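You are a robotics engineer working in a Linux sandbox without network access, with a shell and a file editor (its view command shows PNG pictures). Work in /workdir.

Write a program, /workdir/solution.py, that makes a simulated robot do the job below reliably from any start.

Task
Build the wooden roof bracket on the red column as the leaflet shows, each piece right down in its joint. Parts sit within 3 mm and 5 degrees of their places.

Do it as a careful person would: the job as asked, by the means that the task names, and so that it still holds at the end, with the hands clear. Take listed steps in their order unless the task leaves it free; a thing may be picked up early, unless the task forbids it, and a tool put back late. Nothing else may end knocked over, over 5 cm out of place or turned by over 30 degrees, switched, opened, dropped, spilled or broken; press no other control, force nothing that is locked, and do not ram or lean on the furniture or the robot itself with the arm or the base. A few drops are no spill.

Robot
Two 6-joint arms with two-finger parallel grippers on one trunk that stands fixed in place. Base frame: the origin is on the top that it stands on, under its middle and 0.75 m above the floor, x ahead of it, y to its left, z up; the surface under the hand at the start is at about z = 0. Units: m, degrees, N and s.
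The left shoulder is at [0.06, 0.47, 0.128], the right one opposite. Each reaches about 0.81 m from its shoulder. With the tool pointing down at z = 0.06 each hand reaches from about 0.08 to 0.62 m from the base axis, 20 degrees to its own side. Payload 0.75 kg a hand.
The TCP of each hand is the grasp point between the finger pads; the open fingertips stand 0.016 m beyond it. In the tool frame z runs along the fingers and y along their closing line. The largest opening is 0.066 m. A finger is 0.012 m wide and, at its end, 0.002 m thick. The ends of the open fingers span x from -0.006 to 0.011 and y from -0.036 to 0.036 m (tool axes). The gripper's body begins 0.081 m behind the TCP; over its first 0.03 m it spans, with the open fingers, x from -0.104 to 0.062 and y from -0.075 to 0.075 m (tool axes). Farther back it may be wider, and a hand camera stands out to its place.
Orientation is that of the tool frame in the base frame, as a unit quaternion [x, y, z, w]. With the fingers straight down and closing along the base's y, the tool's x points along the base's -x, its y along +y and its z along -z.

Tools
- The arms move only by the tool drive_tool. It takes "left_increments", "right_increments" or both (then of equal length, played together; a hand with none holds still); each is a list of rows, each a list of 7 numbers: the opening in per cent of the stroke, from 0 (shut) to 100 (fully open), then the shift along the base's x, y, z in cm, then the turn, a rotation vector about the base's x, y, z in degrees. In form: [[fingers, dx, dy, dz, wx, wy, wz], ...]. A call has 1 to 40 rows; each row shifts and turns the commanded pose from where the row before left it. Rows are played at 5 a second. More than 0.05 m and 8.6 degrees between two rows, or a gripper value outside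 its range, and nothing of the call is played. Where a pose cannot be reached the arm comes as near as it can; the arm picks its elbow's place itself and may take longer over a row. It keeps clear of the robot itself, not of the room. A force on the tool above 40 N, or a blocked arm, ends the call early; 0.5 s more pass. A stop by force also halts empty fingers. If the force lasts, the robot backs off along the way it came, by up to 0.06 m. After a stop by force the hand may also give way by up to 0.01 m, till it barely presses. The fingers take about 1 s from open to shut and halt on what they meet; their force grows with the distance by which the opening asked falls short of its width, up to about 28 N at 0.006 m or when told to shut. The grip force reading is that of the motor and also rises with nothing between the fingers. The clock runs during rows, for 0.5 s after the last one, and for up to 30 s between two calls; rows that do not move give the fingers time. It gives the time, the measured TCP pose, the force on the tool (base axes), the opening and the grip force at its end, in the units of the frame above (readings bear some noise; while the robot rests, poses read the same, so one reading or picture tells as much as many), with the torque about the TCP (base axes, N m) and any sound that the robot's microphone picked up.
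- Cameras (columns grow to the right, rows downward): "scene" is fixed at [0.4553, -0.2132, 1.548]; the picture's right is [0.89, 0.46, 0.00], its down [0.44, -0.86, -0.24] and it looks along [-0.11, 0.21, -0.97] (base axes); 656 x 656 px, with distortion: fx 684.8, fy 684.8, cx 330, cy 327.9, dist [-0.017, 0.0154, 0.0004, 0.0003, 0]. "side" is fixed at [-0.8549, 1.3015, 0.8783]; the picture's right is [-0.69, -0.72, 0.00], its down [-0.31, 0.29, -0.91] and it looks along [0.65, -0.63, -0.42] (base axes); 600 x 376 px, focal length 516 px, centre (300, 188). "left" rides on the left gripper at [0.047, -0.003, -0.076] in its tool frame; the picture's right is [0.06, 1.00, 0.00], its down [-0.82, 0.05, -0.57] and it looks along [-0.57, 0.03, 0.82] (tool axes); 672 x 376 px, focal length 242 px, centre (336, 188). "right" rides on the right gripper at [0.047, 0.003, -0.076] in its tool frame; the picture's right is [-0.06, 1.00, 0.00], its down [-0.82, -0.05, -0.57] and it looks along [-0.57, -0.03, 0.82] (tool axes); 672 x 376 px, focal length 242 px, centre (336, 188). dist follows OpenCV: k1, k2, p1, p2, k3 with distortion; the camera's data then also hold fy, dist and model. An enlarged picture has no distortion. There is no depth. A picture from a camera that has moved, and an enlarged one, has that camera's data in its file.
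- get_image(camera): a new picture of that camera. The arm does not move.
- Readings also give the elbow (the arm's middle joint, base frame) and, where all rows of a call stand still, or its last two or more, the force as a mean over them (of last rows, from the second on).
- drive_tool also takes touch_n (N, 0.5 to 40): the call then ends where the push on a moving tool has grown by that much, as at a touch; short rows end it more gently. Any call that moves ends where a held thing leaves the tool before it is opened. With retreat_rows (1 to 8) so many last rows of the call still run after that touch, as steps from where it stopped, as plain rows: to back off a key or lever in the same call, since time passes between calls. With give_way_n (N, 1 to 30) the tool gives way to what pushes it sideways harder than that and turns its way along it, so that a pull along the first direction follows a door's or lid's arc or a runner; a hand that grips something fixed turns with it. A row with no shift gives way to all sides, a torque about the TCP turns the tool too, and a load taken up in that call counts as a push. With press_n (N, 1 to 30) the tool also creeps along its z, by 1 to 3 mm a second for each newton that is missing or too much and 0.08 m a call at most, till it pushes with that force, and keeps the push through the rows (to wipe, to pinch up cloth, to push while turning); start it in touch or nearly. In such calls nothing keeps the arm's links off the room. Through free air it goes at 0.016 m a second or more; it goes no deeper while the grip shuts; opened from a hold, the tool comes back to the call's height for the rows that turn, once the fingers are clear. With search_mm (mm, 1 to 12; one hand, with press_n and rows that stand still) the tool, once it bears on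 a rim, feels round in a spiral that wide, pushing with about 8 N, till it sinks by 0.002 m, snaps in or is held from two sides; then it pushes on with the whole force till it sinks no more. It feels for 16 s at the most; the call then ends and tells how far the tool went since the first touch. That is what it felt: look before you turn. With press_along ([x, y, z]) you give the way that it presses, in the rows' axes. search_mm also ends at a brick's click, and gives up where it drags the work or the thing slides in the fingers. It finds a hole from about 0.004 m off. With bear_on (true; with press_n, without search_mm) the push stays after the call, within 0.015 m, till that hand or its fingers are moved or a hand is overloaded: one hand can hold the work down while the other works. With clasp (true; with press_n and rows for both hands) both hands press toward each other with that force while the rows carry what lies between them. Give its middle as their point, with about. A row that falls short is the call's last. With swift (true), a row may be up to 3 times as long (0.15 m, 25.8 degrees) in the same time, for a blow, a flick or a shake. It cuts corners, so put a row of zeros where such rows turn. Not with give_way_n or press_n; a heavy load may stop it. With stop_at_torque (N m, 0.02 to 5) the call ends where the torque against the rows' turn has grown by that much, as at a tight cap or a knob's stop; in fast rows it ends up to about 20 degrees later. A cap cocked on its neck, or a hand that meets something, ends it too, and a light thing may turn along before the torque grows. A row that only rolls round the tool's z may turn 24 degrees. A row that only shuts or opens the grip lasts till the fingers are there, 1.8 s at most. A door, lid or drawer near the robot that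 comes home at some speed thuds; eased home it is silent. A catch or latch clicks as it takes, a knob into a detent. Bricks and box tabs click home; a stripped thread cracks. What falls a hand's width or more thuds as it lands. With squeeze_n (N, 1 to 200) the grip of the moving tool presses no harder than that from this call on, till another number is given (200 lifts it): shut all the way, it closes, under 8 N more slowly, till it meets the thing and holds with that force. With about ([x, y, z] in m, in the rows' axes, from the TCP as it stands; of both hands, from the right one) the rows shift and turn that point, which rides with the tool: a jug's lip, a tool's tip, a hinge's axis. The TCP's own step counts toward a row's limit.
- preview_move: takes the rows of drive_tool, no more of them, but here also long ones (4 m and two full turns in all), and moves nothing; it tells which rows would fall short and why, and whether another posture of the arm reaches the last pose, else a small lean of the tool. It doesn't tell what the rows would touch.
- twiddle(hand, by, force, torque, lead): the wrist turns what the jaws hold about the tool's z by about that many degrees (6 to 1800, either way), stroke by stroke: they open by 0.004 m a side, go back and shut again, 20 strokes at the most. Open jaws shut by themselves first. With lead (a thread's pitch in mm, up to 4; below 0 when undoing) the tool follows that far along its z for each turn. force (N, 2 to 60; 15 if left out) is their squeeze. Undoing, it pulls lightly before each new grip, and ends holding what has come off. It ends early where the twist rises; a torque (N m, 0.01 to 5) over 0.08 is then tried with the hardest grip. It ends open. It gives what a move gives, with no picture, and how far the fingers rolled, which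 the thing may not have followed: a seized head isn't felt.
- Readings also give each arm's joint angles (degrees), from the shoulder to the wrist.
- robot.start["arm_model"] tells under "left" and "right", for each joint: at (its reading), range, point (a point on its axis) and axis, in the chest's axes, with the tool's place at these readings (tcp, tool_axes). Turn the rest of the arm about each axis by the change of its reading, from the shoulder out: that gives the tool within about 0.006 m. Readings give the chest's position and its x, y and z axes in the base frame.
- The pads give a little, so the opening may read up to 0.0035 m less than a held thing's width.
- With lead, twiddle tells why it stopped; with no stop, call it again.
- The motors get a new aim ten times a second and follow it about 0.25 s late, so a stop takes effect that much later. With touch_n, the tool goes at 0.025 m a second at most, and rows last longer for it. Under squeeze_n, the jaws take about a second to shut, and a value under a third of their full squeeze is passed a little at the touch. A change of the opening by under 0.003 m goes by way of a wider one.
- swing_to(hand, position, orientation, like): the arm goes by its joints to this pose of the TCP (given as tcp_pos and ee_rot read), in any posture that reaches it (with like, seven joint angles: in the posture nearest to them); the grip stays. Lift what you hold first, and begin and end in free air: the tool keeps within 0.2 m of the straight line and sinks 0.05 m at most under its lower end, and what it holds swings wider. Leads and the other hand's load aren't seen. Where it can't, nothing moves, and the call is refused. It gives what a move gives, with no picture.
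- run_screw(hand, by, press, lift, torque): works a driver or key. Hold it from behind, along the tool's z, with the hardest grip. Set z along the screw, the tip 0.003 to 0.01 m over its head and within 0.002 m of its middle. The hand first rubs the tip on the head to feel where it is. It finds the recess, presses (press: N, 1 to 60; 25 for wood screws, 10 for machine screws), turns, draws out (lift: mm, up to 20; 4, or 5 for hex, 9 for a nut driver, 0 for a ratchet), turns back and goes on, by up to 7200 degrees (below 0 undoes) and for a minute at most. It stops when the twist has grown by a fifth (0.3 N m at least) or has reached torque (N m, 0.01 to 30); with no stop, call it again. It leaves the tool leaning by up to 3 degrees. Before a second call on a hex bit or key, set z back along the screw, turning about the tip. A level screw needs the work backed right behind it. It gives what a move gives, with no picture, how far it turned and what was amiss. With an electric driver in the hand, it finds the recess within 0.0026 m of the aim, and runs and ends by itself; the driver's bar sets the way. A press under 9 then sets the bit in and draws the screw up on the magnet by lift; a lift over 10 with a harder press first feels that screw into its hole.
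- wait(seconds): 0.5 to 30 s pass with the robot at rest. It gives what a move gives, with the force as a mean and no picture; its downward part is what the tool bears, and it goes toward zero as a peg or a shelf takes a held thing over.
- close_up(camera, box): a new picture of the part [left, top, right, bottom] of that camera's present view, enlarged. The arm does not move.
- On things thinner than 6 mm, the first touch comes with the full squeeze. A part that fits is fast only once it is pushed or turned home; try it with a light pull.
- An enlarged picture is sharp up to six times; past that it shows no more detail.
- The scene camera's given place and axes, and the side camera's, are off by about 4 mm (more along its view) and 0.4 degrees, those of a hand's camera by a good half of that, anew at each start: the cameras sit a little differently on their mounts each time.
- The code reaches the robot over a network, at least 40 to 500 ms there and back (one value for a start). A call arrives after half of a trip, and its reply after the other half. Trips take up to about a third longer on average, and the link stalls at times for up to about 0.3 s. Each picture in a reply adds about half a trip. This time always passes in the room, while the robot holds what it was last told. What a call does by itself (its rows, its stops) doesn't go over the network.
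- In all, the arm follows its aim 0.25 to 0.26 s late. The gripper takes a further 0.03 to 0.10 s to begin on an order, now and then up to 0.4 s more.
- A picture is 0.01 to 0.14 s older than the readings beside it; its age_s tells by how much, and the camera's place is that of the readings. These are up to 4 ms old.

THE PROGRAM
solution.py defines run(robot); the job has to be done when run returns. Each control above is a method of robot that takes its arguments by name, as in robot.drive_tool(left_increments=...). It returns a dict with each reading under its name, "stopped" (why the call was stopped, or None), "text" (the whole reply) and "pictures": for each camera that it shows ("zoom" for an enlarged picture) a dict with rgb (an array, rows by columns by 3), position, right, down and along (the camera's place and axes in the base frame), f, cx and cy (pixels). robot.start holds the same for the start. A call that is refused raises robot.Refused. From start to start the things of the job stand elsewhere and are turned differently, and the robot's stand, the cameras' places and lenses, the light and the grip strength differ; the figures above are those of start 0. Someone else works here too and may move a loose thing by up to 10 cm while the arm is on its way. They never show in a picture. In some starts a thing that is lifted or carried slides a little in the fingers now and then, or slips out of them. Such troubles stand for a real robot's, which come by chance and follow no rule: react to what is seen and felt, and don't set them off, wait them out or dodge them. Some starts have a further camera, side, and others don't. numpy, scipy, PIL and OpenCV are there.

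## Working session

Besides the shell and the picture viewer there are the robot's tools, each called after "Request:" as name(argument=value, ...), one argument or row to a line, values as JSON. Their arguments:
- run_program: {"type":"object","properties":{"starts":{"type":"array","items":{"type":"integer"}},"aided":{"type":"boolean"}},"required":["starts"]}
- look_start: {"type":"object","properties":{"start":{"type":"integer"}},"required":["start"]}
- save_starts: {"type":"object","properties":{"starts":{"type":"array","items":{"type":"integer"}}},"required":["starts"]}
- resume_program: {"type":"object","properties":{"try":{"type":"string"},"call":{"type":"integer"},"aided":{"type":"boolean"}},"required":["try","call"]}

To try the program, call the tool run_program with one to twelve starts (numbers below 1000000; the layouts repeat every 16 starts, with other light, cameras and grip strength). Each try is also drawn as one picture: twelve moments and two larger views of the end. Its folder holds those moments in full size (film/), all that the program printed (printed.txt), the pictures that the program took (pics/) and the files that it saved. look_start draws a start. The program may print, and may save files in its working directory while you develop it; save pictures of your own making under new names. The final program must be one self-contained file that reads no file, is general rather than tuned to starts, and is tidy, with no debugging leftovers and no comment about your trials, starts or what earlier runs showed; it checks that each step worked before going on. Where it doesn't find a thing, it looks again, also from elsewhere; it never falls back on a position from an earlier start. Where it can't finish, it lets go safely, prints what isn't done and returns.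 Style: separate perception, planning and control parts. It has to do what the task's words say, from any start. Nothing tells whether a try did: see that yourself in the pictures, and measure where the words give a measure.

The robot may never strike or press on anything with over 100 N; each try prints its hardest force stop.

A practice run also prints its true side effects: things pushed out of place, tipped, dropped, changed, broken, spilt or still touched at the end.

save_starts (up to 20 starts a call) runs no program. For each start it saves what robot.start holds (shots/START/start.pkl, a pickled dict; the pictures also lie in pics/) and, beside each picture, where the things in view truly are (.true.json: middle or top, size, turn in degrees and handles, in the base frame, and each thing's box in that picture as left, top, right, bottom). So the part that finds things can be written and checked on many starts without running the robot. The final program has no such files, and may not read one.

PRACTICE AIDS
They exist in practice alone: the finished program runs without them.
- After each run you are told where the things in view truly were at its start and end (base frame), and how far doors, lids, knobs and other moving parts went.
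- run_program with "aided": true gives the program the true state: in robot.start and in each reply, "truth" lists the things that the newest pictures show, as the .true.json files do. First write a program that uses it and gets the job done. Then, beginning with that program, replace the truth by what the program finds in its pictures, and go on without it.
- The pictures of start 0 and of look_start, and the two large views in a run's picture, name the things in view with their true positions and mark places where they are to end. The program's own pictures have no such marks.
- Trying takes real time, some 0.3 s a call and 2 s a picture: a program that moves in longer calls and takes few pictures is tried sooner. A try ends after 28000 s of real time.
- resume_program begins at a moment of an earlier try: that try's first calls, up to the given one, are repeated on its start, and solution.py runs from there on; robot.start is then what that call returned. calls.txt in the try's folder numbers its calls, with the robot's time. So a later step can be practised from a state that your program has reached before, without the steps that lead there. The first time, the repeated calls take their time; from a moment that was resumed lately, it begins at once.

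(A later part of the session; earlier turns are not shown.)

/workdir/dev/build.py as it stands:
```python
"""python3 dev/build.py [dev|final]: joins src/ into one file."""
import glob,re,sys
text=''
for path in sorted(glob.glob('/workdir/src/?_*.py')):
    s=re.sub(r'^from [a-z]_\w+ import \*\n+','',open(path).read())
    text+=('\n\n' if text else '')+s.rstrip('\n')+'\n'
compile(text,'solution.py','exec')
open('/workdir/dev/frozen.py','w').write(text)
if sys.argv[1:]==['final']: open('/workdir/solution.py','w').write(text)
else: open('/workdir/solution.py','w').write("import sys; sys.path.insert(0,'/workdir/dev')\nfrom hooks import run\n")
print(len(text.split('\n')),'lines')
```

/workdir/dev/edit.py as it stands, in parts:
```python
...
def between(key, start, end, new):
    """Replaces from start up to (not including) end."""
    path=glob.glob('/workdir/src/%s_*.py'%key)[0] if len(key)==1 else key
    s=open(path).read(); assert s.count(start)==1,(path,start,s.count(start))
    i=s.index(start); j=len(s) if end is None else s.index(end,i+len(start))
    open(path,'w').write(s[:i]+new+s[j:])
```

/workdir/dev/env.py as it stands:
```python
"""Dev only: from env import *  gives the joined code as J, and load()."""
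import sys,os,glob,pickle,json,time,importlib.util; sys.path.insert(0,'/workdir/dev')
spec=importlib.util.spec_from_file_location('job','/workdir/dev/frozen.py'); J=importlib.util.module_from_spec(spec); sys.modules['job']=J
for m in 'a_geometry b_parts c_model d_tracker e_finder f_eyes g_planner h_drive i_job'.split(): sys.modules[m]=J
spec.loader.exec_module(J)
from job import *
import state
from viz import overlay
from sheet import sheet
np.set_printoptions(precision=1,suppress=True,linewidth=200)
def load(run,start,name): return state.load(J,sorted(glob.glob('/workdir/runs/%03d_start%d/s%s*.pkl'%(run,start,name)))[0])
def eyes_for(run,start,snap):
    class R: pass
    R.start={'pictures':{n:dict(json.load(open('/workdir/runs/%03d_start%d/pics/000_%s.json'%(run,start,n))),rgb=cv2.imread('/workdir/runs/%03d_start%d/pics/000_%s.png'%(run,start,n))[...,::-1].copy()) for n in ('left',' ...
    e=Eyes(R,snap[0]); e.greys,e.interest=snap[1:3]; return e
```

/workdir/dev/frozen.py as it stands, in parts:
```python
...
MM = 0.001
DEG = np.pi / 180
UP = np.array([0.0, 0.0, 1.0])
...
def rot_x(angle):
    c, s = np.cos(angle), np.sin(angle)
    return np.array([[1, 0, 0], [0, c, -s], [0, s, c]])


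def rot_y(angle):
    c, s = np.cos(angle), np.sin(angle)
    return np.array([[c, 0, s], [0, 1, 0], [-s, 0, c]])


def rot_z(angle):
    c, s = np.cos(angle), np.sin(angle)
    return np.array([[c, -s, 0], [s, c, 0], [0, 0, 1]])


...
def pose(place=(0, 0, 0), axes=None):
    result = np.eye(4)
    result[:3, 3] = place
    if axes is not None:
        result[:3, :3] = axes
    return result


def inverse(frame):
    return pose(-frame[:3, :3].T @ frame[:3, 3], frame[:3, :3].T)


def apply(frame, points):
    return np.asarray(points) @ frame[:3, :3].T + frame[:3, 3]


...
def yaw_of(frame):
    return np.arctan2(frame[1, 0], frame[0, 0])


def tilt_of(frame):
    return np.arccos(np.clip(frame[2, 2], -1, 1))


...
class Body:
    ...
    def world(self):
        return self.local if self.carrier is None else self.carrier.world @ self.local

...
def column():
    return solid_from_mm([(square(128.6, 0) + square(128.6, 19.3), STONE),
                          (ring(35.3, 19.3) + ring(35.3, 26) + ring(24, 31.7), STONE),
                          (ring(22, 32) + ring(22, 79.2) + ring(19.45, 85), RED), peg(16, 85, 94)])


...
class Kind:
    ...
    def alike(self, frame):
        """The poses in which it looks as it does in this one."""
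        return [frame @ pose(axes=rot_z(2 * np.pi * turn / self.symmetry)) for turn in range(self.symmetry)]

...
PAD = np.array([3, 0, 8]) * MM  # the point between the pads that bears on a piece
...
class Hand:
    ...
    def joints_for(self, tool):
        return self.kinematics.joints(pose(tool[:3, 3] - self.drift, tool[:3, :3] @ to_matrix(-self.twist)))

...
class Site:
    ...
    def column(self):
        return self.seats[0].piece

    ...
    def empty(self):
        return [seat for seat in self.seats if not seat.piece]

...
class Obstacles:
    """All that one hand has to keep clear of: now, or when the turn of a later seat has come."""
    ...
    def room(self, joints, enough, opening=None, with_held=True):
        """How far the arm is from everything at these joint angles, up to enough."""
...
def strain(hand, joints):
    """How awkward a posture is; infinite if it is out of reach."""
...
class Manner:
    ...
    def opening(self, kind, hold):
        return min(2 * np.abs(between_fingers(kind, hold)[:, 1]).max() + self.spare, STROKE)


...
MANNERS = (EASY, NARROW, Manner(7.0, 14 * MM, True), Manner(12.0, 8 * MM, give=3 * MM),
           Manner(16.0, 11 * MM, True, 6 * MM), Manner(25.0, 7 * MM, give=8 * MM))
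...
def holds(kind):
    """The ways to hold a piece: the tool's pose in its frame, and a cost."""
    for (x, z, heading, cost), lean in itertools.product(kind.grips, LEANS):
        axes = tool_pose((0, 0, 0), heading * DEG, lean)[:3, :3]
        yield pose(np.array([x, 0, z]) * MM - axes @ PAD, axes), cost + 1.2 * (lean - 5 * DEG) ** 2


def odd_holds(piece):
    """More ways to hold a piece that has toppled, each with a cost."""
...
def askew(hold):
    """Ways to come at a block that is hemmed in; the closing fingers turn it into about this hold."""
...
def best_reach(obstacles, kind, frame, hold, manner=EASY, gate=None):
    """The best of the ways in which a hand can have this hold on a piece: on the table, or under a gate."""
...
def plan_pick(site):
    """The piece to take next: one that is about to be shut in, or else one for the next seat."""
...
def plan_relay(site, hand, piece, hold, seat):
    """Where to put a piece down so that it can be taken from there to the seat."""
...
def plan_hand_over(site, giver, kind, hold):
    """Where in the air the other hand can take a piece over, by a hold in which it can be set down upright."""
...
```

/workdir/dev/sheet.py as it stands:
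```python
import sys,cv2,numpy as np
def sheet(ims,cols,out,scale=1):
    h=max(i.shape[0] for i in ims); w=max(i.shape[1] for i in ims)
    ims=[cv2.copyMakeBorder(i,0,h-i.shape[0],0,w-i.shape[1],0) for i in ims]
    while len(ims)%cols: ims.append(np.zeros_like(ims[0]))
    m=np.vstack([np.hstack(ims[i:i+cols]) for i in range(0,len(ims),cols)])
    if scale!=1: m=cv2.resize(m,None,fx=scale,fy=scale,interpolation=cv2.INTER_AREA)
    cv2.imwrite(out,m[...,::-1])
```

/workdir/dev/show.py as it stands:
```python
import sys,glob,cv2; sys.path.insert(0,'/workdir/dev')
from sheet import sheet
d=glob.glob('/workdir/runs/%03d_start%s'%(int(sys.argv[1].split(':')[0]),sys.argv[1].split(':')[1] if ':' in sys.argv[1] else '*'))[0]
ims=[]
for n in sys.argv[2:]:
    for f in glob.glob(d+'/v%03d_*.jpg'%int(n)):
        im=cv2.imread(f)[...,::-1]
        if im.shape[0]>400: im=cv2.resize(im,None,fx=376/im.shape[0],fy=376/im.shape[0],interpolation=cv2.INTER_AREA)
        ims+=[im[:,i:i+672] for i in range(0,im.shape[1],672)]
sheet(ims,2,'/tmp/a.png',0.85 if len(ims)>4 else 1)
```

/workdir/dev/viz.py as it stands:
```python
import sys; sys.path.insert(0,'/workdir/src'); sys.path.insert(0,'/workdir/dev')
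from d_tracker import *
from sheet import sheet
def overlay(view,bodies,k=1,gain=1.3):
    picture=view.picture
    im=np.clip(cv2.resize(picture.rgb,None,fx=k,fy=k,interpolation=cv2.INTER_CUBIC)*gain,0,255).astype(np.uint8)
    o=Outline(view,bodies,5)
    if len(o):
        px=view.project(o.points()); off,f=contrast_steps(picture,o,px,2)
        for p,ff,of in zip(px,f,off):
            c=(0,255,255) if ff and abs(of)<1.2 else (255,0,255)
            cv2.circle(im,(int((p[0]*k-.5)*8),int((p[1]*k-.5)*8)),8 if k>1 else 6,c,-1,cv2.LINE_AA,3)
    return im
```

```bash
cd /workdir; cat src/e_finder.py
```

```text
from d_tracker import *

# ---------------------------------------------------------------------------------------------
# Finding things without knowing where they are
# ---------------------------------------------------------------------------------------------

MID_LEVEL = 14 * MM


def stitched(tiles):
    """One picture's data from close-ups of the same camera."""
    f = min(tile['f'] for tile in tiles)
    corners = [(np.array([[0, 0], tile['rgb'].shape[1::-1]]) - [tile['cx'], tile['cy']]) * f / tile['f']
               for tile in tiles]
    low, high = np.floor(np.min(corners, axis=(0, 1))), np.ceil(np.max(corners, axis=(0, 1)))
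    rgb = np.zeros((*(high - low).astype(int)[::-1], 3), np.uint8)
    for tile, corner in zip(tiles, corners):
        scale = f / tile['f']
        warp = np.c_[np.eye(2) * scale, corner[0] - low + (scale - 1) / 2]
        cv2.warpAffine(np.asarray(tile['rgb']), warp, rgb.shape[1::-1], rgb, cv2.INTER_LINEAR, cv2.BORDER_TRANSPARENT)
    return dict(tiles[0], rgb=rgb, f=f, cx=-low[0], cy=-low[1])


def table_grey(view):
    """The tint that the table has in this camera."""
    points = np.dstack([AREA, np.zeros(AREA.shape[:2])])[30:270:2, 40:-40:2]
    pixels = view.project(points)
    inside = view.picture.contains(pixels)
    light, tint = sample(view.picture.smooth, pixels).mean(2)[inside], sample(view.picture.tints, pixels)[inside]
    return np.median(tint[light > 0.55 * np.percentile(light, 85)], axis=0)


def fill_hull(image, points, value):
    """Fills the convex hull of points, given as (column, row)."""
    fixed = np.round(np.clip(points, -2e4, 2e4) * 16).astype(np.int32)
    cv2.fillConvexPoly(image, cv2.convexHull(fixed), value, cv2.LINE_8, 4)


def grown(mask, cells):
    return cv2.dilate(mask.astype(np.uint8), np.ones((2 * cells + 1,) * 2, np.uint8)) > 0


def footprint(bodies):
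    """The cells under these bodies."""
    mask = np.zeros(AREA.shape[:2], np.uint8)
    for body in bodies:
        fill_hull(mask, to_cells(apply(body.world, body.solid.corners))[:, ::-1], 1)
    return mask > 0


def cut_off(corners, level):
    """The corners of what is below a level of a convex lump."""
    low, high = corners[corners[:, 2] <= level, None], corners[corners[:, 2] > level]
    crossings = low + (high - low) * (level - low[..., 2:]) / (high[:, 2:] - low[..., 2:])
    return np.vstack([low[:, 0], crossings.reshape(-1, 3)])


class Overhead:
    """A view redrawn as a map, cell by cell as in AREA, of what lies at about the given level."""

    def __init__(self, view, known, level=MID_LEVEL):
        self.view, self.level = view, level
        points = np.dstack([AREA, np.full(AREA.shape[:2], level)])
        pixels = view.project(points)
        steep = norm(points - view.origin, axis=2) < 2 * (view.origin[2] - level)
        self.light = sample(view.picture.smooth, pixels).mean(2)
        self.open = view.picture.contains(pixels, 2) & steep & ~self.covered(known + view.screens)
        self.paints = {colour: sample(paint, pixels) * self.open for colour, paint in view.picture.paints.items()}
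        table = np.percentile(self.light[self.open], 60) if self.open.any() else 0.0
        self.lit = self.open & (self.light > 0.3 * table)

    @property
    def coloured(self):
        return sum(self.paints.values()) > 0.5

    def shadow(self, points):
        """Where the points seem to lie on the map."""
        origin = self.view.origin
        return origin + (points - origin) * (origin[2] - self.level) / np.maximum(origin[2] - points[:, 2:], 0.01)

    def covered(self, bodies):
        mask = np.zeros(AREA.shape[:2], np.uint8)
        for body in bodies:
            for lump in body.solid.lumps:
                corners = cut_off(apply(body.world, lump), self.view.origin[2] - 0.02)
                if len(corners):
                    fill_hull(mask, to_cells(self.shadow(corners))[:, ::-1], 1)
        return grown(mask, 1)

    def stamp(self, kind, frame, centre, half):
        """The silhouette of a piece, in a square of cells round a centre."""
        image = np.zeros((2 * half + 1, 2 * half + 1), np.float32)
        for lump in itertools.compress(kind.solid.lumps, kind.solid.colours == kind.colour):
            fill_hull(image, (self.shadow(apply(frame, lump))[:, 1::-1] - centre[1::-1]) / CELL + half, 1.0)
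        return image

    def guesses(self, blob, kind, toppled):
        """For each way that the piece may lie: how well its best place explains the blob, and the piece there."""
        evidence = np.where(blob, self.paints[kind.colour], -1.0 * (self.lit & ~self.coloured)).astype(np.float32)
        cells = np.argwhere(blob)
        low, high = cells.min(0), cells.max(0) + 1
        centre = np.r_[AREA_LOW + cells.mean(0) * CELL, 0.0]
        half = int(1.6 * kind.solid.radius / CELL)
        room = half if kind.solid.high[2] > 50 * MM else 0
        patch = np.pad(evidence, half + room)[low[0]:high[0] + 2 * (half + room), low[1]:high[1] + 2 * (half + room)]
        for number, rest in enumerate(kind.rests(toppled)):
            period = 2 * np.pi / (1 if number else kind.symmetry)
            for yaw in np.linspace(0, period, int(period * kind.solid.radius / (6 * MM)) + 1, endpoint=False):
                frame = pose(centre + 2 * MM * UP, rot_z(yaw)) @ rest
                stamp = self.stamp(kind, frame, centre, half)
                scores = cv2.matchTemplate(patch, stamp, cv2.TM_CCORR)
                best = np.array(np.unravel_index(scores.argmax(), scores.shape))
                shift = np.r_[AREA_LOW + (low + best - room) * CELL, 0.0] - centre
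                yield scores.max() - 0.1 * stamp.sum(), Piece(kind, shifted(frame, shift))

    def ends_agree(self, bar, kinds):
        """Whether a bar does not go on beyond its ends. They may be hidden if it is the longest of these kinds."""
        longest = max(kinds, key=lambda kind: kind.solid.radius)
        for end in (-1, 1):
            beyond = box(end * (bar.solid.high[0] + np.arange(6, 15, 2) * MM), (-3 * MM, 3 * MM), [11 * MM])
            cells = np.round(to_cells(self.shadow(apply(bar.world, beyond)))).astype(int)
            cells = tuple(np.clip(cells, 0, np.array(self.lit.shape) - 1).T)
            painted = self.paints[bar.kind.colour][cells] > 0.5
            if np.mean(painted if bar.kind is longest else painted | ~self.lit[cells]) > 0.5:
                return False
        return True

    def stands_out(self, piece):
        """Whether a piece is more than a patch of something larger of its colour."""
        inner = grown(self.covered([piece]), 1)
        return self.paints[piece.kind.colour][grown(inner, 4) & ~inner].mean() < 0.4

    def propped(self, piece):
        """Ways in which a piece that is seen about there may lean on something."""
        steepest = 25 * DEG * np.array([1, min(1.0, 35 * MM / piece.solid.radius), 0])
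        ray, heading = piece.middle - self.view.origin, rot_z(yaw_of(piece.world))
        for way in [np.zeros(3)] + [rot_z(angle)[0] for angle in np.arange(6) * 60 * DEG]:
            frame = pose(piece.middle, to_matrix(heading @ (way * steepest))) @ pose(-piece.middle) @ piece.world
            lowest = apply(frame, piece.solid.corners)[:, 2].min()
            yield Piece(piece.kind, shifted(frame, ray * (3 * MM - lowest) / ray[2]))

    def identify(self, blob, kinds, known, toppled, slack):
        """The piece that a blob shows, if its edges and its colour bear it out."""
        view = View(self.view.picture, self.view.camera, self.view.screens + known)

        def ranked(pieces, rise, tilt, stages):
            fits = (Fit().free(piece, (0.01, 0.01, rise), (tilt, tilt, 10 * DEG)) for piece in pieces)
            shares = [fit.run([view], fit.bodies, stages).share(*fit.bodies) for fit in fits]
            return sorted(zip(shares, pieces), key=lambda each: -each[0])

        guesses = [guess for kind in kinds for guess in self.guesses(blob, kind, toppled)]
        top = max(score for score, _ in guesses)
        if top <= 0:
            return None
        likely = [piece for score, piece in guesses if score > (0.7 if piece.solid.radius < 50 * MM else 0.92) * top]
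        options = ranked(likely, slack * MM, slack * DEG / 2, FINE)
        share, best = options[0]
        for count in (7, 3) if toppled else ():
            if share < 0.75:
                leaning = [each for _, piece in options[:count] for each in self.propped(piece)]
                options = ranked(leaning, 4 * slack * MM, 15 * DEG, MEDIUM[:2] + FINE)
                share, best = max((share, best), (options[0][0] - 0.12, options[0][1]), key=lambda each: each[0])
        if share < 0.45 or np.prod(view.cover(best, [])) < 0.6 or not self.stands_out(best):
            return None
        return best if not best.kind.is_bar or self.ends_agree(best, kinds) else None

    def find(self, wanted, known, toppled=False, slack=1.0):
        """The pieces that lie in full sight, at most so many of each kind as are wanted.

        They are wiped off the map. Slack grows with the doubt about the camera's pose.
        """
        found = []
        for colour, paint in self.paints.items():
            untried = paint > 0.5
            while kinds := [kind for kind in wanted - Counter(piece.kind for piece in found) if kind.colour == colour]:
                joined = cv2.morphologyEx(untried.astype(np.uint8), cv2.MORPH_CLOSE, np.ones((3, 3), np.uint8))
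                labels = cv2.connectedComponents(joined)[1]
                sizes = np.bincount(labels[untried], minlength=1)
                if sizes.max() * CELL ** 2 < (20 * MM) ** 2:
                    break
                blob = untried & (labels == sizes.argmax())
                piece = self.identify(blob, kinds, known + found, toppled, slack)
                if piece:
                    found.append(piece)
                    blob = self.covered([piece])
                    for each in self.paints.values():
                        each[blob] = 0
                untried &= ~blob
        return found

    def hints(self, colours):
        """Where one of these colours shows in a patch that is not too large for a piece."""
        patches = sum((self.paints[colour] for colour in colours), np.zeros_like(self.light)) > 0.5
        patches = cv2.morphologyEx(patches.astype(np.uint8), cv2.MORPH_OPEN, np.ones((3, 3), np.uint8)) > 0
        labels = cv2.connectedComponents(grown(patches, 2).astype(np.uint8))[1]
        return patches & (np.bincount(labels.ravel()) * CELL ** 2 < 0.015)[labels]

    def steps(self):
        """Where the brightness changes abruptly, as it does at a tray's rim."""
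        light = np.log(self.light + 5)
        return cv2.morphologyEx(light, cv2.MORPH_GRADIENT, np.ones((3, 3), np.uint8)) > 0.17


def find_trays(view, known):
    """The trays: each has a rim that is lighter than what lies on either side of it."""
    overhead, trays = Overhead(view, known, TRAYS[0].high[2]), []
    light = np.log(overhead.light + 5)
    for solid in TRAYS:
        usable = overhead.lit & ~grown(footprint(trays), 2)
        sides, margin = [], int(solid.radius / CELL) + 1
        for axis, sign in itertools.product((0, 1), (-1, 1)):
            outside, inside = (np.roll(light, sign * cells, axis) for cells in (-3, 2))
            ridge = np.clip(light - outside, -0.05, 0.15) + np.clip(light - inside, -0.05, 0.1)
            line = np.roll(np.c_[np.full(20, sign), np.linspace(-0.9, 0.9, 20)], axis, 1) * (solid.high[:2] - 2 * MM)
            sides.append((np.pad(ridge * usable, margin), line))
        best_score, best = 0.1, None
        for yaw in np.arange(-25, 26) * DEG:
            scores = np.mean([sum(ridge[i:i + light.shape[0], j:j + light.shape[1]]
                                  for i, j in np.round(line @ rot_z(yaw)[:2, :2].T / CELL).astype(int) + margin)
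                              / len(line) for ridge, line in sides], axis=0)
            if scores.max() > best_score:
                place = AREA[np.unravel_index(scores.argmax(), scores.shape)]
                best_score, best = scores.max(), Body(pose((*place, 0), rot_z(yaw)), solid)
        trays += filter(None, [best])
    return trays


def find_leaflet(view):
    """The leaflet: the outline of a leaning sheet that is lighter inside, with print on it."""
    light = np.log(view.picture.smooth.mean(2) + 5)
    pixel = norm(view.origin - [0.5, 0, 0.1]) / view.picture.f
    paper = cv2.GaussianBlur(light, (0, 0), 2 * MM / pixel)
    ink = cv2.GaussianBlur(np.minimum(np.abs(light - paper), 0.2), (0, 0), 12 * MM / pixel)
    shares = np.linspace(0.03, 0.97, 10)[:, None]
    rim = np.vstack([SHEET[i - 1] + shares * (SHEET[i] - SHEET[i - 1]) for i in range(4)])
    inward = np.repeat([unit(SHEET[(i + 1) % 4] - SHEET[i]) for i in range(4)], len(shares), axis=0)
    face = SHEET.mean(0) + 0.6 * (rim - SHEET.mean(0))

    def scores(places, yaw, width):
        def at(image, points):
            return sample(image, view.project(places[:, None] + points @ rot_z(yaw).T))
        step = np.clip(at(paper, rim + width * inward) - at(paper, rim - width * inward), -0.1, 0.2)
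        return step.mean(1) + 2 * at(ink, face).mean(1)

    best = np.array([0.55, 0.1, 0.0])
    for reach, step in (((0.2, 0.4, 30 * DEG), 8 * MM), ((0.012, 0.012, 3 * DEG), 2 * MM)):
        xs, ys = (np.arange(-extent, extent, step) for extent in reach[:2])
        places = np.array(box(best[0] + xs, best[1] + ys, [0.0]))
        yaws = best[2] + np.arange(-reach[2], reach[2], step / 0.25)
        table = np.array([scores(places, yaw, step + 2 * MM) for yaw in yaws])
        turn, place = np.unravel_index(table.argmax(), table.shape)
        best = np.r_[places[place, :2], yaws[turn]]
    return Body(pose((*best[:2], 0), rot_z(best[2])), LEAFLET)
```

```bash
cd /workdir; python3 dev/build.py; cat > dev/t512.py <<'E'
from env import *
snap=load(34,512,'0159_adv'); site=snap[0]
p=[p for p in site.loose if tilt_of(p.world)>.3][0]
print(p.kind.name,p.world, 'col',site.column.world[:3,3]*1000,'leaflet',site.leaflet.world[:3,3]*1000,yaw_of(site.leaflet.world)/DEG)
for q in site.loose: print(q.kind.name,q.middle*1000,round(yaw_of(q.world)/DEG))
seat=site.empty[0]
t=time.time()
for mi,manner in enumerate(MANNERS):
  for hand in site.hands:
    ob=Obstacles(site,hand,[p],give=manner.give)
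    ok=[]
    for hold,c in [*holds(p.kind),*odd_holds(p)]:
        r=best_reach(ob,p.kind,p.world,hold,manner)
        if r: ok.append((hold,c,r))
    print(mi,hand.side,len(ok),time.time()-t)
    if mi==0:
      for hold,c,r in ok:
        print('  ',apply(hold,PAD)*1000,hold[:3,2],hold[:3,1],'%.1f %.1f'%(c,r.cost),bool(plan_relay(site,hand,p,hold,seat)),bool(plan_hand_over(site,hand,p.kind,hold)),time.time()-t)
E
cd dev; python3 t512.py; ls ../runs/034_start512/v03*
```

```text
2449 lines
short blue arm [[ 0.7  0.   0.7  0.4]
 [ 0.7 -0.  -0.7  0.2]
 [ 0.   1.  -0.   0. ]
 [ 0.   0.   0.   1. ]] col [335.6 107.    0. ] leaflet [508. 110.   0.] 2.7525664161633987
small block [ 237.4 -281.6   14. ] 109
small block [ 322.6 -394.4   10. ] 136
small block [ 443.4 -225.1   14. ] 2
small block [  62.7 -283.9   10. ] 106
small block [ 358.6 -127.5   14. ] 115
small block [ 172.3 -186.5   10. ] 80
small block [271.3 -15.7  10. ] 62
small block [162.  118.6  10. ] 31
green beam [333.  262.4  15. ] -1
long green arm [330.1 348.1  18. ] -1
blue beam [333.3 395.1  15. ] -1
long blue arm [404.5 610.5  13.9] -2
short blue arm [448.3 181.1   9.6] 44
0 left 0 0.09952807426452637
0 right 0 0.11795496940612793
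1 left 0 0.1670393943786621
1 right 0 0.18546342849731445
2 left 0 0.23410463333129883
2 right 0 0.2527177333831787
3 left 0 0.30131077766418457
3 right 0 0.32006025314331055
4 left 0 0.3688516616821289
4 right 0 0.3878898620605469
5 left 0 0.4362208843231201
5 right 0 0.45482540130615234
../runs/034_start512/v030_look.jpg
../runs/034_start512/v031_look.jpg
../runs/034_start512/v032_inhand.jpg
../runs/034_start512/v033_find.jpg
../runs/034_start512/v033_map.png
```

View /workdir/runs/034_start512/v033_find.jpg

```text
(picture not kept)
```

```bash
cd /workdir/dev; cat > t512.py <<'E'
from env import *
snap=load(34,512,'0159_adv'); site=snap[0]
p=[p for p in site.loose if tilt_of(p.world)>.3][0]
seat=site.empty[0]; kind=p.kind
def odd(piece):
    closings = (rot_x(90 * DEG), rot_x(-90 * DEG))
    for closing, pitch, x in itertools.product((np.eye(3), *closings), np.arange(0, 360, 15) * DEG, (-43,-32,-20,0,20,32,43)):
        axes = closing @ rot_y(pitch)
        downward = -piece.world[2, :3] @ axes[:, 2]
        if tilt_of(piece.world) > 10 * DEG and downward > 0.6:
            yield pose(kind.core + (x * MM, 0, 0) - axes @ (PAD + 3.5 * MM * UP), axes), 4 * (1 - downward) + abs(x) / 120
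t=time.time()
for mi,manner in enumerate(MANNERS):
  for hand in site.hands:
    ob=Obstacles(site,hand,[p],give=manner.give)
    ok=[];reach=0
    for hold,c in [*odd(p)]:
        r=best_reach(ob,p.kind,p.world,hold,manner)
        if r: ok.append((hold,c,r))
        for f in kind.alike(p.world):
            j=hand.joints_for(f@hold)
            if np.isfinite(strain(hand,j)):
                reach+=1
                if mi==1: print('   ',hand.side,apply(inverse(p.world)@f@hold,PAD)*1000,(f@hold)[:3,2]*10,(f@hold)[:3,0]*10,'room %.1f'%(1000*ob.room(j,.02,manner.opening(kind,hold),False)))
    print(mi,hand.side,len(ok),reach,time.time()-t)
E
python3 t512.py
```

```text
0 left 10 98 0.18289780616760254
0 right 0 3 0.21955180168151855
    left [-43.    3.5  11. ] [ -0.1   0.2 -10. ] [7.2 6.9 0. ] room -5.0
    left [-32.    3.5  11. ] [ -0.1   0.2 -10. ] [7.2 6.9 0. ] room -2.8
    left [-20.    3.5  11. ] [ -0.1   0.2 -10. ] [7.2 6.9 0. ] room 0.5
    left [ 0.   3.5 11. ] [ -0.1   0.2 -10. ] [7.2 6.9 0. ] room 1.3
    left [20.   3.5 11. ] [ -0.1   0.2 -10. ] [7.2 6.9 0. ] room 2.7
    left [32.   3.5 11. ] [ -0.1   0.2 -10. ] [7.2 6.9 0. ] room -0.8
    left [43.   3.5 11. ] [ -0.1   0.2 -10. ] [7.2 6.9 0. ] room -7.3
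    left [-43.9   3.4  11. ] [ 1.7  2.  -9.6] [7.  6.7 2.6] room -6.7
    left [-32.9   3.4  11. ] [ 1.7  2.  -9.6] [7.  6.7 2.6] room -7.9
    left [-20.9   3.4  11. ] [ 1.7  2.  -9.6] [7.  6.7 2.6] room -8.5
    left [-0.9  3.4 11. ] [ 1.7  2.  -9.6] [7.  6.7 2.6] room -8.4
    left [19.1  3.4 11. ] [ 1.7  2.  -9.6] [7.  6.7 2.6] room -6.7
    left [31.1  3.4 11. ] [ 1.7  2.  -9.6] [7.  6.7 2.6] room -3.6
    left [42.1  3.4 11. ] [ 1.7  2.  -9.6] [7.  6.7 2.6] room -7.0
    left [-44.7   3.   11. ] [ 3.5  3.6 -8.6] [6.3 5.9 5. ] room -10.4
    left [-33.8   3.   11. ] [ 3.5  3.6 -8.6] [6.3 5.9 5. ] room -10.3
    left [-21.7   3.   11. ] [ 3.5  3.6 -8.6] [6.3 5.9 5. ] room -10.9
    left [-1.8  3.  11. ] [ 3.5  3.6 -8.6] [6.3 5.9 5. ] room -16.9
    left [18.2  3.  11. ] [ 3.5  3.6 -8.6] [6.3 5.9 5. ] room -19.8
    left [30.2  3.  11. ] [ 3.5  3.6 -8.6] [6.3 5.9 5. ] room -15.2
    left [41.2  3.  11. ] [ 3.5  3.6 -8.6] [6.3 5.9 5. ] room -9.3
    left [-45.5   2.5  11. ] [ 5.  5. -7.] [5.2 4.8 7.1] room -18.2
    left [-34.5   2.5  11. ] [ 5.  5. -7.] [5.2 4.8 7.1] room -14.7
    left [-22.5   2.5  11. ] [ 5.  5. -7.] [5.2 4.8 7.1] room -19.1
    left [-2.5  2.5 11. ] [ 5.  5. -7.] [5.2 4.8 7.1] room -13.3
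    left [17.5  2.5 11. ] [ 5.  5. -7.] [5.2 4.8 7.1] room -19.9
    left [29.5  2.5 11. ] [ 5.  5. -7.] [5.2 4.8 7.1] room -18.3
    left [40.5  2.5 11. ] [ 5.  5. -7.] [5.2 4.8 7.1] room -15.9
    left [-40.5   2.5  11. ] [-5.2 -4.8 -7.1] [ 5.  5. -7.] room -10.4
    left [-29.5   2.5  11. ] [-5.2 -4.8 -7.1] [ 5.  5. -7.] room -17.5
    left [-17.5   2.5  11. ] [-5.2 -4.8 -7.1] [ 5.  5. -7.] room -25.3
    left [ 2.5  2.5 11. ] [-5.2 -4.8 -7.1] [ 5.  5. -7.] room -38.3
    left [22.5  2.5 11. ] [-5.2 -4.8 -7.1] [ 5.  5. -7.] room -50.3
    left [34.5  2.5 11. ] [-5.2 -4.8 -7.1] [ 5.  5. -7.] room -58.1
    left [45.5  2.5 11. ] [-5.2 -4.8 -7.1] [ 5.  5. -7.] room -65.2
    left [-41.2   3.   11. ] [-3.7 -3.3 -8.7] [ 6.2  6.1 -5. ] room -4.3
    left [-30.2   3.   11. ] [-3.7 -3.3 -8.7] [ 6.2  6.1 -5. ] room 3.6
    left [-18.2   3.   11. ] [-3.7 -3.3 -8.7] [ 6.2  6.1 -5. ] room -1.8
    left [ 1.8  3.  11. ] [-3.7 -3.3 -8.7] [ 6.2  6.1 -5. ] room -14.8
    left [21.8  3.  11. ] [-3.7 -3.3 -8.7] [ 6.2  6.1 -5. ] room -27.8
    left [33.7  3.  11. ] [-3.7 -3.3 -8.7] [ 6.2  6.1 -5. ] room -35.6
    left [44.8  3.  11. ] [-3.7 -3.3 -8.7] [ 6.2  6.1 -5. ] room -42.7
    left [-42.1   3.4  11. ] [-2.  -1.6 -9.7] [ 6.9  6.8 -2.6] room -4.5
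    left [-31.1   3.4  11. ] [-2.  -1.6 -9.7] [ 6.9  6.8 -2.6] room 3.0
    left [-19.1   3.4  11. ] [-2.  -1.6 -9.7] [ 6.9  6.8 -2.6] room 8.2
    left [ 0.9  3.4 11. ] [-2.  -1.6 -9.7] [ 6.9  6.8 -2.6] room 5.2
    left [20.9  3.4 11. ] [-2.  -1.6 -9.7] [ 6.9  6.8 -2.6] room -7.9
    left [32.9  3.4 11. ] [-2.  -1.6 -9.7] [ 6.9  6.8 -2.6] room -15.7
    left [43.9  3.4 11. ] [-2.  -1.6 -9.7] [ 6.9  6.8 -2.6] room -22.8
    left [-45.5   2.5  11. ] [ 5.  5. -7.] [-5.2 -4.8 -7.1] room -13.8
    left [-34.5   2.5  11. ] [ 5.  5. -7.] [-5.2 -4.8 -7.1] room -11.3
    left [-22.5   2.5  11. ] [ 5.  5. -7.] [-5.2 -4.8 -7.1] room -11.8
    left [-2.5  2.5 11. ] [ 5.  5. -7.] [-5.2 -4.8 -7.1] room -8.5
    left [17.5  2.5 11. ] [ 5.  5. -7.] [-5.2 -4.8 -7.1] room -7.1
    left [29.5  2.5 11. ] [ 5.  5. -7.] [-5.2 -4.8 -7.1] room -2.8
    left [40.5  2.5 11. ] [ 5.  5. -7.] [-5.2 -4.8 -7.1] room -5.3
    left [-44.8   3.   11. ] [ 3.5  3.6 -8.6] [-6.3 -5.9 -5. ] room -11.6
    left [-33.7   3.   11. ] [ 3.5  3.6 -8.6] [-6.3 -5.9 -5. ] room -11.7
    left [-21.8   3.   11. ] [ 3.5  3.6 -8.6] [-6.3 -5.9 -5. ] room -9.7
    left [-1.7  3.  11. ] [ 3.5  3.6 -8.6] [-6.3 -5.9 -5. ] room -1.8
    left [18.2  3.  11. ] [ 3.5  3.6 -8.6] [-6.3 -5.9 -5. ] room 5.0
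    left [30.2  3.  11. ] [ 3.5  3.6 -8.6] [-6.3 -5.9 -5. ] room -1.2
    left [41.2  3.  11. ] [ 3.5  3.6 -8.6] [-6.3 -5.9 -5. ] room -6.0
    left [-43.9   3.4  11. ] [ 1.7  2.  -9.6] [-7.  -6.7 -2.6] room -8.1
    left [-32.9   3.4  11. ] [ 1.7  2.  -9.6] [-7.  -6.7 -2.6] room -7.4
    left [-20.9   3.4  11. ] [ 1.7  2.  -9.6] [-7.  -6.7 -2.6] room -1.8
    left [-0.9  3.4 11. ] [ 1.7  2.  -9.6] [-7.  -6.7 -2.6] room 8.2
    left [19.1  3.4 11. ] [ 1.7  2.  -9.6] [-7.  -6.7 -2.6] room 4.6
    left [31.1  3.4 11. ] [ 1.7  2.  -9.6] [-7.  -6.7 -2.6] room -1.3
    left [42.1  3.4 11. ] [ 1.7  2.  -9.6] [-7.  -6.7 -2.6] room -6.3
    left [-43.    3.5  11. ] [ -0.1   0.2 -10. ] [-7.2 -6.9 -0. ] room -5.0
    left [-32.    3.5  11. ] [ -0.1   0.2 -10. ] [-7.2 -6.9 -0. ] room 2.1
    left [-20.    3.5  11. ] [ -0.1   0.2 -10. ] [-7.2 -6.9 -0. ] room 9.5
    left [-0.   3.5 11. ] [ -0.1   0.2 -10. ] [-7.2 -6.9 -0. ] room 7.6
    left [20.   3.5 11. ] [ -0.1   0.2 -10. ] [-7.2 -6.9 -0. ] room -5.4
    left [32.   3.5 11. ] [ -0.1   0.2 -10. ] [-7.2 -6.9 -0. ] room -13.2
    left [43.   3.5 11. ] [ -0.1   0.2 -10. ] [-7.2 -6.9 -0. ] room -20.4
    left [-42.1   3.4  11. ] [-2.  -1.6 -9.7] [-6.9 -6.8  2.6] room -5.1
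    left [-31.1   3.4  11. ] [-2.  -1.6 -9.7] [-6.9 -6.8  2.6] room -3.3
    left [-19.1   3.4  11. ] [-2.  -1.6 -9.7] [-6.9 -6.8  2.6] room -11.1
    left [ 0.9  3.4 11. ] [-2.  -1.6 -9.7] [-6.9 -6.8  2.6] room -24.1
    left [20.9  3.4 11. ] [-2.  -1.6 -9.7] [-6.9 -6.8  2.6] room -37.1
    left [32.9  3.4 11. ] [-2.  -1.6 -9.7] [-6.9 -6.8  2.6] room -44.9
    left [43.9  3.4 11. ] [-2.  -1.6 -9.7] [-6.9 -6.8  2.6] room -52.1
    left [-41.2   3.   11. ] [-3.7 -3.3 -8.7] [-6.2 -6.1  5. ] room -24.5
    left [-30.2   3.   11. ] [-3.7 -3.3 -8.7] [-6.2 -6.1  5. ] room -31.6
    left [-18.2   3.   11. ] [-3.7 -3.3 -8.7] [-6.2 -6.1  5. ] room -39.4
    left [ 1.7  3.  11. ] [-3.7 -3.3 -8.7] [-6.2 -6.1  5. ] room -52.4
    left [21.7  3.  11. ] [-3.7 -3.3 -8.7] [-6.2 -6.1  5. ] room -56.4
    left [33.8  3.  11. ] [-3.7 -3.3 -8.7] [-6.2 -6.1  5. ] room -57.2
    left [44.7  3.  11. ] [-3.7 -3.3 -8.7] [-6.2 -6.1  5. ] room -52.4
    left [-40.5   2.5  11. ] [-5.2 -4.8 -7.1] [-5. -5.  7.] room -45.4
    left [-29.5   2.5  11. ] [-5.2 -4.8 -7.1] [-5. -5.  7.] room -46.0
    left [-17.5   2.5  11. ] [-5.2 -4.8 -7.1] [-5. -5.  7.] room -53.8
    left [ 2.5  2.5 11. ] [-5.2 -4.8 -7.1] [-5. -5.  7.] room -59.0
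    left [22.5  2.5 11. ] [-5.2 -4.8 -7.1] [-5. -5.  7.] room -60.3
    left [34.5  2.5 11. ] [-5.2 -4.8 -7.1] [-5. -5.  7.] room -62.9
    left [45.5  2.5 11. ] [-5.2 -4.8 -7.1] [-5. -5.  7.] room -70.1
1 left 10 98 0.4574728012084961
    right [-45.5   2.5  11. ] [ 5.  5. -7.] [5.2 4.8 7.1] room -18.2
    right [-34.5   2.5  11. ] [ 5.  5. -7.] [5.2 4.8 7.1] room -14.7
    right [-45.5   2.5  11. ] [ 5.  5. -7.] [-5.2 -4.8 -7.1] room -13.8
1 right 0 3 0.4968760013580322
2 left 9 98 0.6266543865203857
2 right 0 3 0.6654143333435059
3 left 10 98 0.8135583400726318
3 right 0 3 0.8493194580078125
4 left 10 98 1.0346224308013916
4 right 0 3 1.105316162109375
5 left 10 98 1.3051471710205078
5 right 0 3 1.364208698272705
```

```bash
cd /workdir/dev; cat > /tmp/e.py <<'E'
import sys; sys.path.insert(0,'/workdir/dev')
from edit import *
between('g','def odd_holds(piece):','def askew(hold):','''def odd_holds(piece):
    """More ways to hold a piece that has toppled or is hemmed in, each with a cost. They do not do for its seat."""
    kind = piece.kind
    closings = (rot_x(90 * DEG), rot_x(-90 * DEG)) if kind.is_bar else (rot_z(90 * DEG),)
    spots = np.linspace(20 * MM, kind.solid.high[0] - 19 * MM, 3 + (kind.solid.high[0] > 0.08)) if kind.is_bar else [0.0]
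    for closing, pitch, x in itertools.product((np.eye(3), *closings), np.arange(0, 360, 15) * DEG,
                                               sorted({end * spot for spot in spots for end in (-1, 1)})):
        axes = closing @ rot_y(pitch)
        downward = -piece.world[2, :3] @ axes[:, 2]
        if (kind.is_bar or tilt_of(piece.world) > 10 * DEG) and downward > 0.6:
            yield pose(kind.core + (x, 0, 0) - axes @ (PAD + 3.5 * MM * UP), axes), 1 + 4 * (1 - downward) + 8 * abs(x)


''')
E
cat edit.py; python3 /tmp/e.py; python3 build.py; cat > t512.py <<'E'
from env import *
snap=load(34,512,'0159_adv'); site=snap[0]
p=[p for p in site.loose if tilt_of(p.world)>.3][0]
seat=site.empty[0]; kind=p.kind
t=time.time()
pl=plan_pick(site); print(pl.cost,pl.hand and pl.hand.side,time.time()-t)
if pl: print(apply(pl.hold,PAD)*1000,pl.hold[:3,2],MANNERS.index(pl.manner))
for mi,manner in enumerate(MANNERS[:2]):
  for hand in site.hands:
    ob=Obstacles(site,hand,[p],give=manner.give)
    for hold,c in [*holds(p.kind),*odd_holds(p)]:
        r=best_reach(ob,p.kind,p.world,hold,manner)
        if r: print(mi,'  ',apply(hold,PAD)*1000,hold[:3,2],hold[:3,1],'%.1f %.1f'%(c,r.cost),bool(plan_relay(site,hand,p,hold,seat)),plan_hand_over(site,hand,p.kind,hold).cost,time.time()-t)
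E
python3 t512.py
```

```text
import glob
def sub(key, old, new):
    path=glob.glob('/workdir/src/%s_*.py'%key)[0] if len(key)==1 else key
    s=open(path).read(); assert s.count(old)==1,(path,old,s.count(old)); open(path,'w').write(s.replace(old,new))
def between(key, start, end, new):
    """Replaces from start up to (not including) end."""
    path=glob.glob('/workdir/src/%s_*.py'%key)[0] if len(key)==1 else key
    s=open(path).read(); assert s.count(start)==1,(path,start,s.count(start))
    i=s.index(start); j=len(s) if end is None else s.index(end,i+len(start))
    open(path,'w').write(s[:i]+new+s[j:])
2450 lines
10.072654015309316 left 3.745178461074829
[-20.    3.5  11. ] [ 0. -1. -0.] 0
0    [20.   3.5 11. ] [ 0. -1.  0.] [0. 0. 1.] 1.2 2.2 False 2.3460706396774174 5.1640706062316895
0    [-29.8   3.   11. ] [-0.5 -0.9  0. ] [0. 0. 1.] 1.8 1.7 False 3.316921800731683 6.884133577346802
0    [-30.6   3.4  11. ] [-0.3 -1.   0. ] [0. 0. 1.] 1.4 1.5 False 2.8229759241887264 8.343914270401001
0    [-19.1   3.4  11. ] [-0.3 -1.   0. ] [0. 0. 1.] 1.3 1.1 False 2.942009944179933 9.780736446380615
0    [19.1  3.4 11. ] [ 0.3 -1.  -0. ] [ 0.  0. -1.] 1.3 2.2 False 2.624456323189336 11.168736696243286
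0    [-31.5   3.5  11. ] [ 0. -1. -0.] [ 0.  0. -1.] 1.3 1.8 False 2.3824454116264016 12.71133542060852
0    [-20.    3.5  11. ] [ 0. -1. -0.] [ 0.  0. -1.] 1.2 1.0 False 2.427548616807805 14.03172516822815
1    [20.   3.5 11. ] [ 0. -1.  0.] [0. 0. 1.] 1.2 1.8 False 2.3460706396774174 15.456221342086792
1    [-29.8   3.   11. ] [-0.5 -0.9  0. ] [0. 0. 1.] 1.8 1.6 False 3.316921800731683 16.99031972885132
1    [-30.6   3.4  11. ] [-0.3 -1.   0. ] [0. 0. 1.] 1.4 1.6 False 2.8229759241887264 19.631566286087036
1    [-19.1   3.4  11. ] [-0.3 -1.   0. ] [0. 0. 1.] 1.3 1.1 False 2.942009944179933 22.98720932006836
1    [19.1  3.4 11. ] [ 0.3 -1.  -0. ] [ 0.  0. -1.] 1.3 1.4 False 2.624456323189336 25.512636423110962
1    [-31.5   3.5  11. ] [ 0. -1. -0.] [ 0.  0. -1.] 1.3 1.9 False 2.3824454116264016 26.962724924087524
1    [-20.    3.5  11. ] [ 0. -1. -0.] [ 0.  0. -1.] 1.2 1.0 False 2.427548616807805 28.373342752456665
```

```bash
cd /workdir; awk '{n=substr($1,2)+0} n>=478 && n<=530' runs/034_start517/log.txt | cut -c1-250; cat dev/stats.py | head -40; python3 dev/stats.py 034
```

```text
c483 v99 FOUND 7 missing {} tilted [('small block', 171), ('long blue arm', 90)] TRUE [('long blue arm', [415, 311, 16], 90), ('small block', [351, -183, 17], 23)]
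c483 PICK right small block [454. -19.3 10. ] cost 10.5 tool z [-0. -11.9 -56. ] pad [0. 0. 11.5] manner 0 t 829
c485 travel right off [0.4 2.7 6.1]
c486 v100 F r d[-8 13 0] t[-3 -2 -1] loose 0.93 built 0.43 L[-0. 0. 0.]
c488 v101 loose 0.97 built 0.66 L[-0. 0. 0.]
c492 settle 4 True [0.5 0.5 -0.5 -0.2 -0.6 0.1]
c497 settle 4 True [0.3 0.6 -0.7 -0.3 0.1 0. ]
c499 SETBACK the right arm has not got to where it was sent
c500 SETBACK the right arm has not got to where it was sent
c500 PUT right
c501 TEXT right joints allow a turn about the tool's z of: [100.0, -240.0] | stopped in row 5 (right hand): the held thing left the tool; the commanded pose is now the measured one
c501 SETBACK the right arm was stopped: stopped in row 5 (right hand): the held thing left the tool; the commanded pose is now the measured one
c505 travel right off [-0.3 0.2 9.2]
c513 v102 FOUND 7 missing {} tilted [('small block', 171), ('long blue arm', 90)] TRUE [('long blue arm', [415, 311, 16], 90), ('small block', [351, -183, 17], 23)]
c513 PICK left long blue arm [414.9 320.2 11. ] cost 12.4 tool z [ 0. -57.3 -0. ] pad [23. 3.5 11. ] manner 1 t 889
c514 travel left off [-1.7 -0.1 -2.2]
c515 v103 F l d[1 8 -4] t[0 0 4] loose 0.94
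c517 v104 loose 0.94
c519 settle 2 True [0.5 -0.6 0.9 0.4 0.3 0.1]
c523 v105 inhand 0.97 pad [23.9 4. 11. ] axis z [-0.3 -57.3 -0.6] w 21.0
c523 HANDOVER left [212. 7.7 333. ] cost 2.4 pad [-23. 0. 12.] z [19.6 0. -53.8]
c524 CHAOS drop long blue arm [384.2 213. 200.5]
c526 SETBACK the long blue arm has slipped out
c528 travel left off [-2.7 1.5 -0.9]
"""python3 dev/stats.py 030: calls, looks and tries for each insertion."""
import sys,glob,re
for f in sorted(glob.glob('/workdir/runs/%s_start*/log.txt'%sys.argv[1])):
    out=[]; cur=None
    for l in open(f):
        w=l.split()
        if len(w)<2 or not re.match(r'c\d+$',w[0]): continue
        c=int(w[0][1:])
        if w[1] in('PICK','PUT','FIT','END'):
            if cur: out.append('%s%s:%d/%d%s'%(cur[1][0].upper(),cur[2],c-cur[0],cur[3],'!'*cur[4])); cur=None
            if w[1]=='FIT': cur=[c,w[2],w[3],0,0]
        elif cur and 'ERR' in l: cur[3]+=1
        elif cur and w[1]=='sink' and w[3]=='False': cur[4]+=1
    print(f.split('/')[3][4:],' '.join(out))
start512 R1:10/0 R1:12/0 R1:12/0 R1:22/4 L2:19/4 L3:16/0
start513 R1:28/4 L2:22/4 L3:32/6 L4:22/4 L5:15/0 L5:12/0 L5:21/4 R6:23/4 R7:28/4 L8:12/0 L8:21/4 L9:38/7! R10:44/7 R11:21/4 R12:15/0 R12:21/0 L12:30/7 R13:27/5 L14:27/5 L15:35/7
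start514 R1:19/4 L2:25/4 L3:44/9 R4:20/4 R5:27/4 R6:16/4 R7:17/4 L8:20/4 L9:32/6 R10:22/4 R11:20/4 R12:27/5 R13:15/0 R13:28/5 L14:37/5 L15:43/7!
start517 R1:31/5 L2:40/5 L3:18/0 R3:37/6 R4:15/0 R4:18/4 R5:15/0 R5:55/6 R6:15/0 R6:29/4 R7:24/5 L8:28/4 L9:13/0 R9:39/7 R10:15/0 R10:22/4 R11:28/4 R12:28/4 R13:17/4 L14:35/5 L15:49/7
```

```bash
cd /workdir/dev; cat > /tmp/m.py <<'E'
import pickle,numpy as np
M,L=pickle.load(open('/workdir/runs/034_start517/moves.pkl','rb'))
for c,side,r in M:
    if 484<=c<=503: print(c,side,np.round(np.array(r[side+'_tcp_pos'])*1000),r[side+'_joint angles'],r[side+'_force'],round(r[side+'_grip_width']*1000,1))
E
python3 /tmp/m.py; sed -n '497,503p' ../runs/034_start517/calls.txt | cut -c1-400; python3 show.py 034:517 100 101
```

```text
484 right [ 536. -426.  332.] [1.6, 14.7, 0.0, 52.9, 8.9, 92.8, 69.5] [-14.1, -0.2, -9.2] 46.0
485 right [468. -41.  79.] [42.4, 56.0, 0.0, 28.6, 12.0, 92.4, 98.7] [3.0, 3.1, 5.4] 46.0
487 right [466. -41.  44.] [41.7, 61.6, 0.0, 24.8, 14.6, 94.3, 98.8] [-17.5, -15.5, -0.9] 46.0
489 right [469. -38.  49.] [41.7, 63.2, 0.0, 20.6, 14.7, 95.9, 99.0] [-12.9, -10.4, 0.6] 46.0
490 right [466. -40.  39.] [41.8, 63.7, 0.0, 21.6, 14.7, 96.0, 98.3] [-12.3, -11.3, 0.2] 46.0
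491 right [468. -38.  49.] [41.8, 64.5, 0.0, 18.2, 14.7, 97.5, 98.8] [12.2, 12.2, -3.2] 46.0
492 right [466. -40.  42.] [41.8, 64.3, 0.0, 19.8, 14.7, 97.1, 98.8] [-8.6, -8.1, 0.9] 46.0
493 right [465. -34.  35.] [42.9, 63.0, 0.0, 23.4, 12.4, 93.6, 99.5] [-13.5, -13.7, 0.4] 46.0
494 right [464. -36.  19.] [43.1, 64.6, 0.0, 23.1, 12.0, 93.6, 99.6] [-14.3, -15.0, -0.1] 46.0
495 right [464. -37.  20.] [43.1, 65.6, 0.0, 21.0, 11.8, 95.1, 99.7] [0.8, 1.4, -6.6] 46.0
496 right [465. -36.  24.] [43.1, 66.4, 0.0, 18.7, 11.8, 96.3, 99.9] [2.1, 2.8, -5.4] 46.0
497 right [464. -37.  28.] [43.1, 66.0, 0.0, 18.7, 11.8, 96.8, 100.0] [-3.7, -2.4, -3.3] 46.0
498 right [466. -36.  30.] [43.1, 66.1, 0.0, 18.2, 11.6, 96.9, 100.0] [6.4, 5.3, -0.5] 26.8
499 right [ 386. -136.   40.] [42.1, 29.9, 0.0, 83.9, 9.1, 69.3, 94.3] [12.7, 11.3, -2.9] 26.8
500 right [ 372. -151.   49.] [42.1, 24.7, 0.0, 90.8, 8.7, 66.1, 93.8] [11.4, 10.5, -3.1] 26.8
501 right [ 372. -146.   52.] [43.6, 26.4, 0.0, 87.2, 5.9, 70.0, 73.1] [8.8, 8.9, -0.1] 0.0
502 right [ 372. -146.   51.] [43.6, 26.4, 0.0, 87.4, 6.1, 69.7, 73.1] [9.7, 9.4, -1.1] 14.0
503 right [ 373. -146.   90.] [43.6, 23.3, 0.0, 84.5, 5.6, 74.6, 74.1] [2.4, 2.7, -5.7] 14.0
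497 863.7 s drive_tool
498 865.2 s drive_tool
499 869.8 s drive_tool
500 871.3 s drive_tool
501 873.9 s drive_tool
502 875.1 s drive_tool
503 877.1 s drive_tool
```

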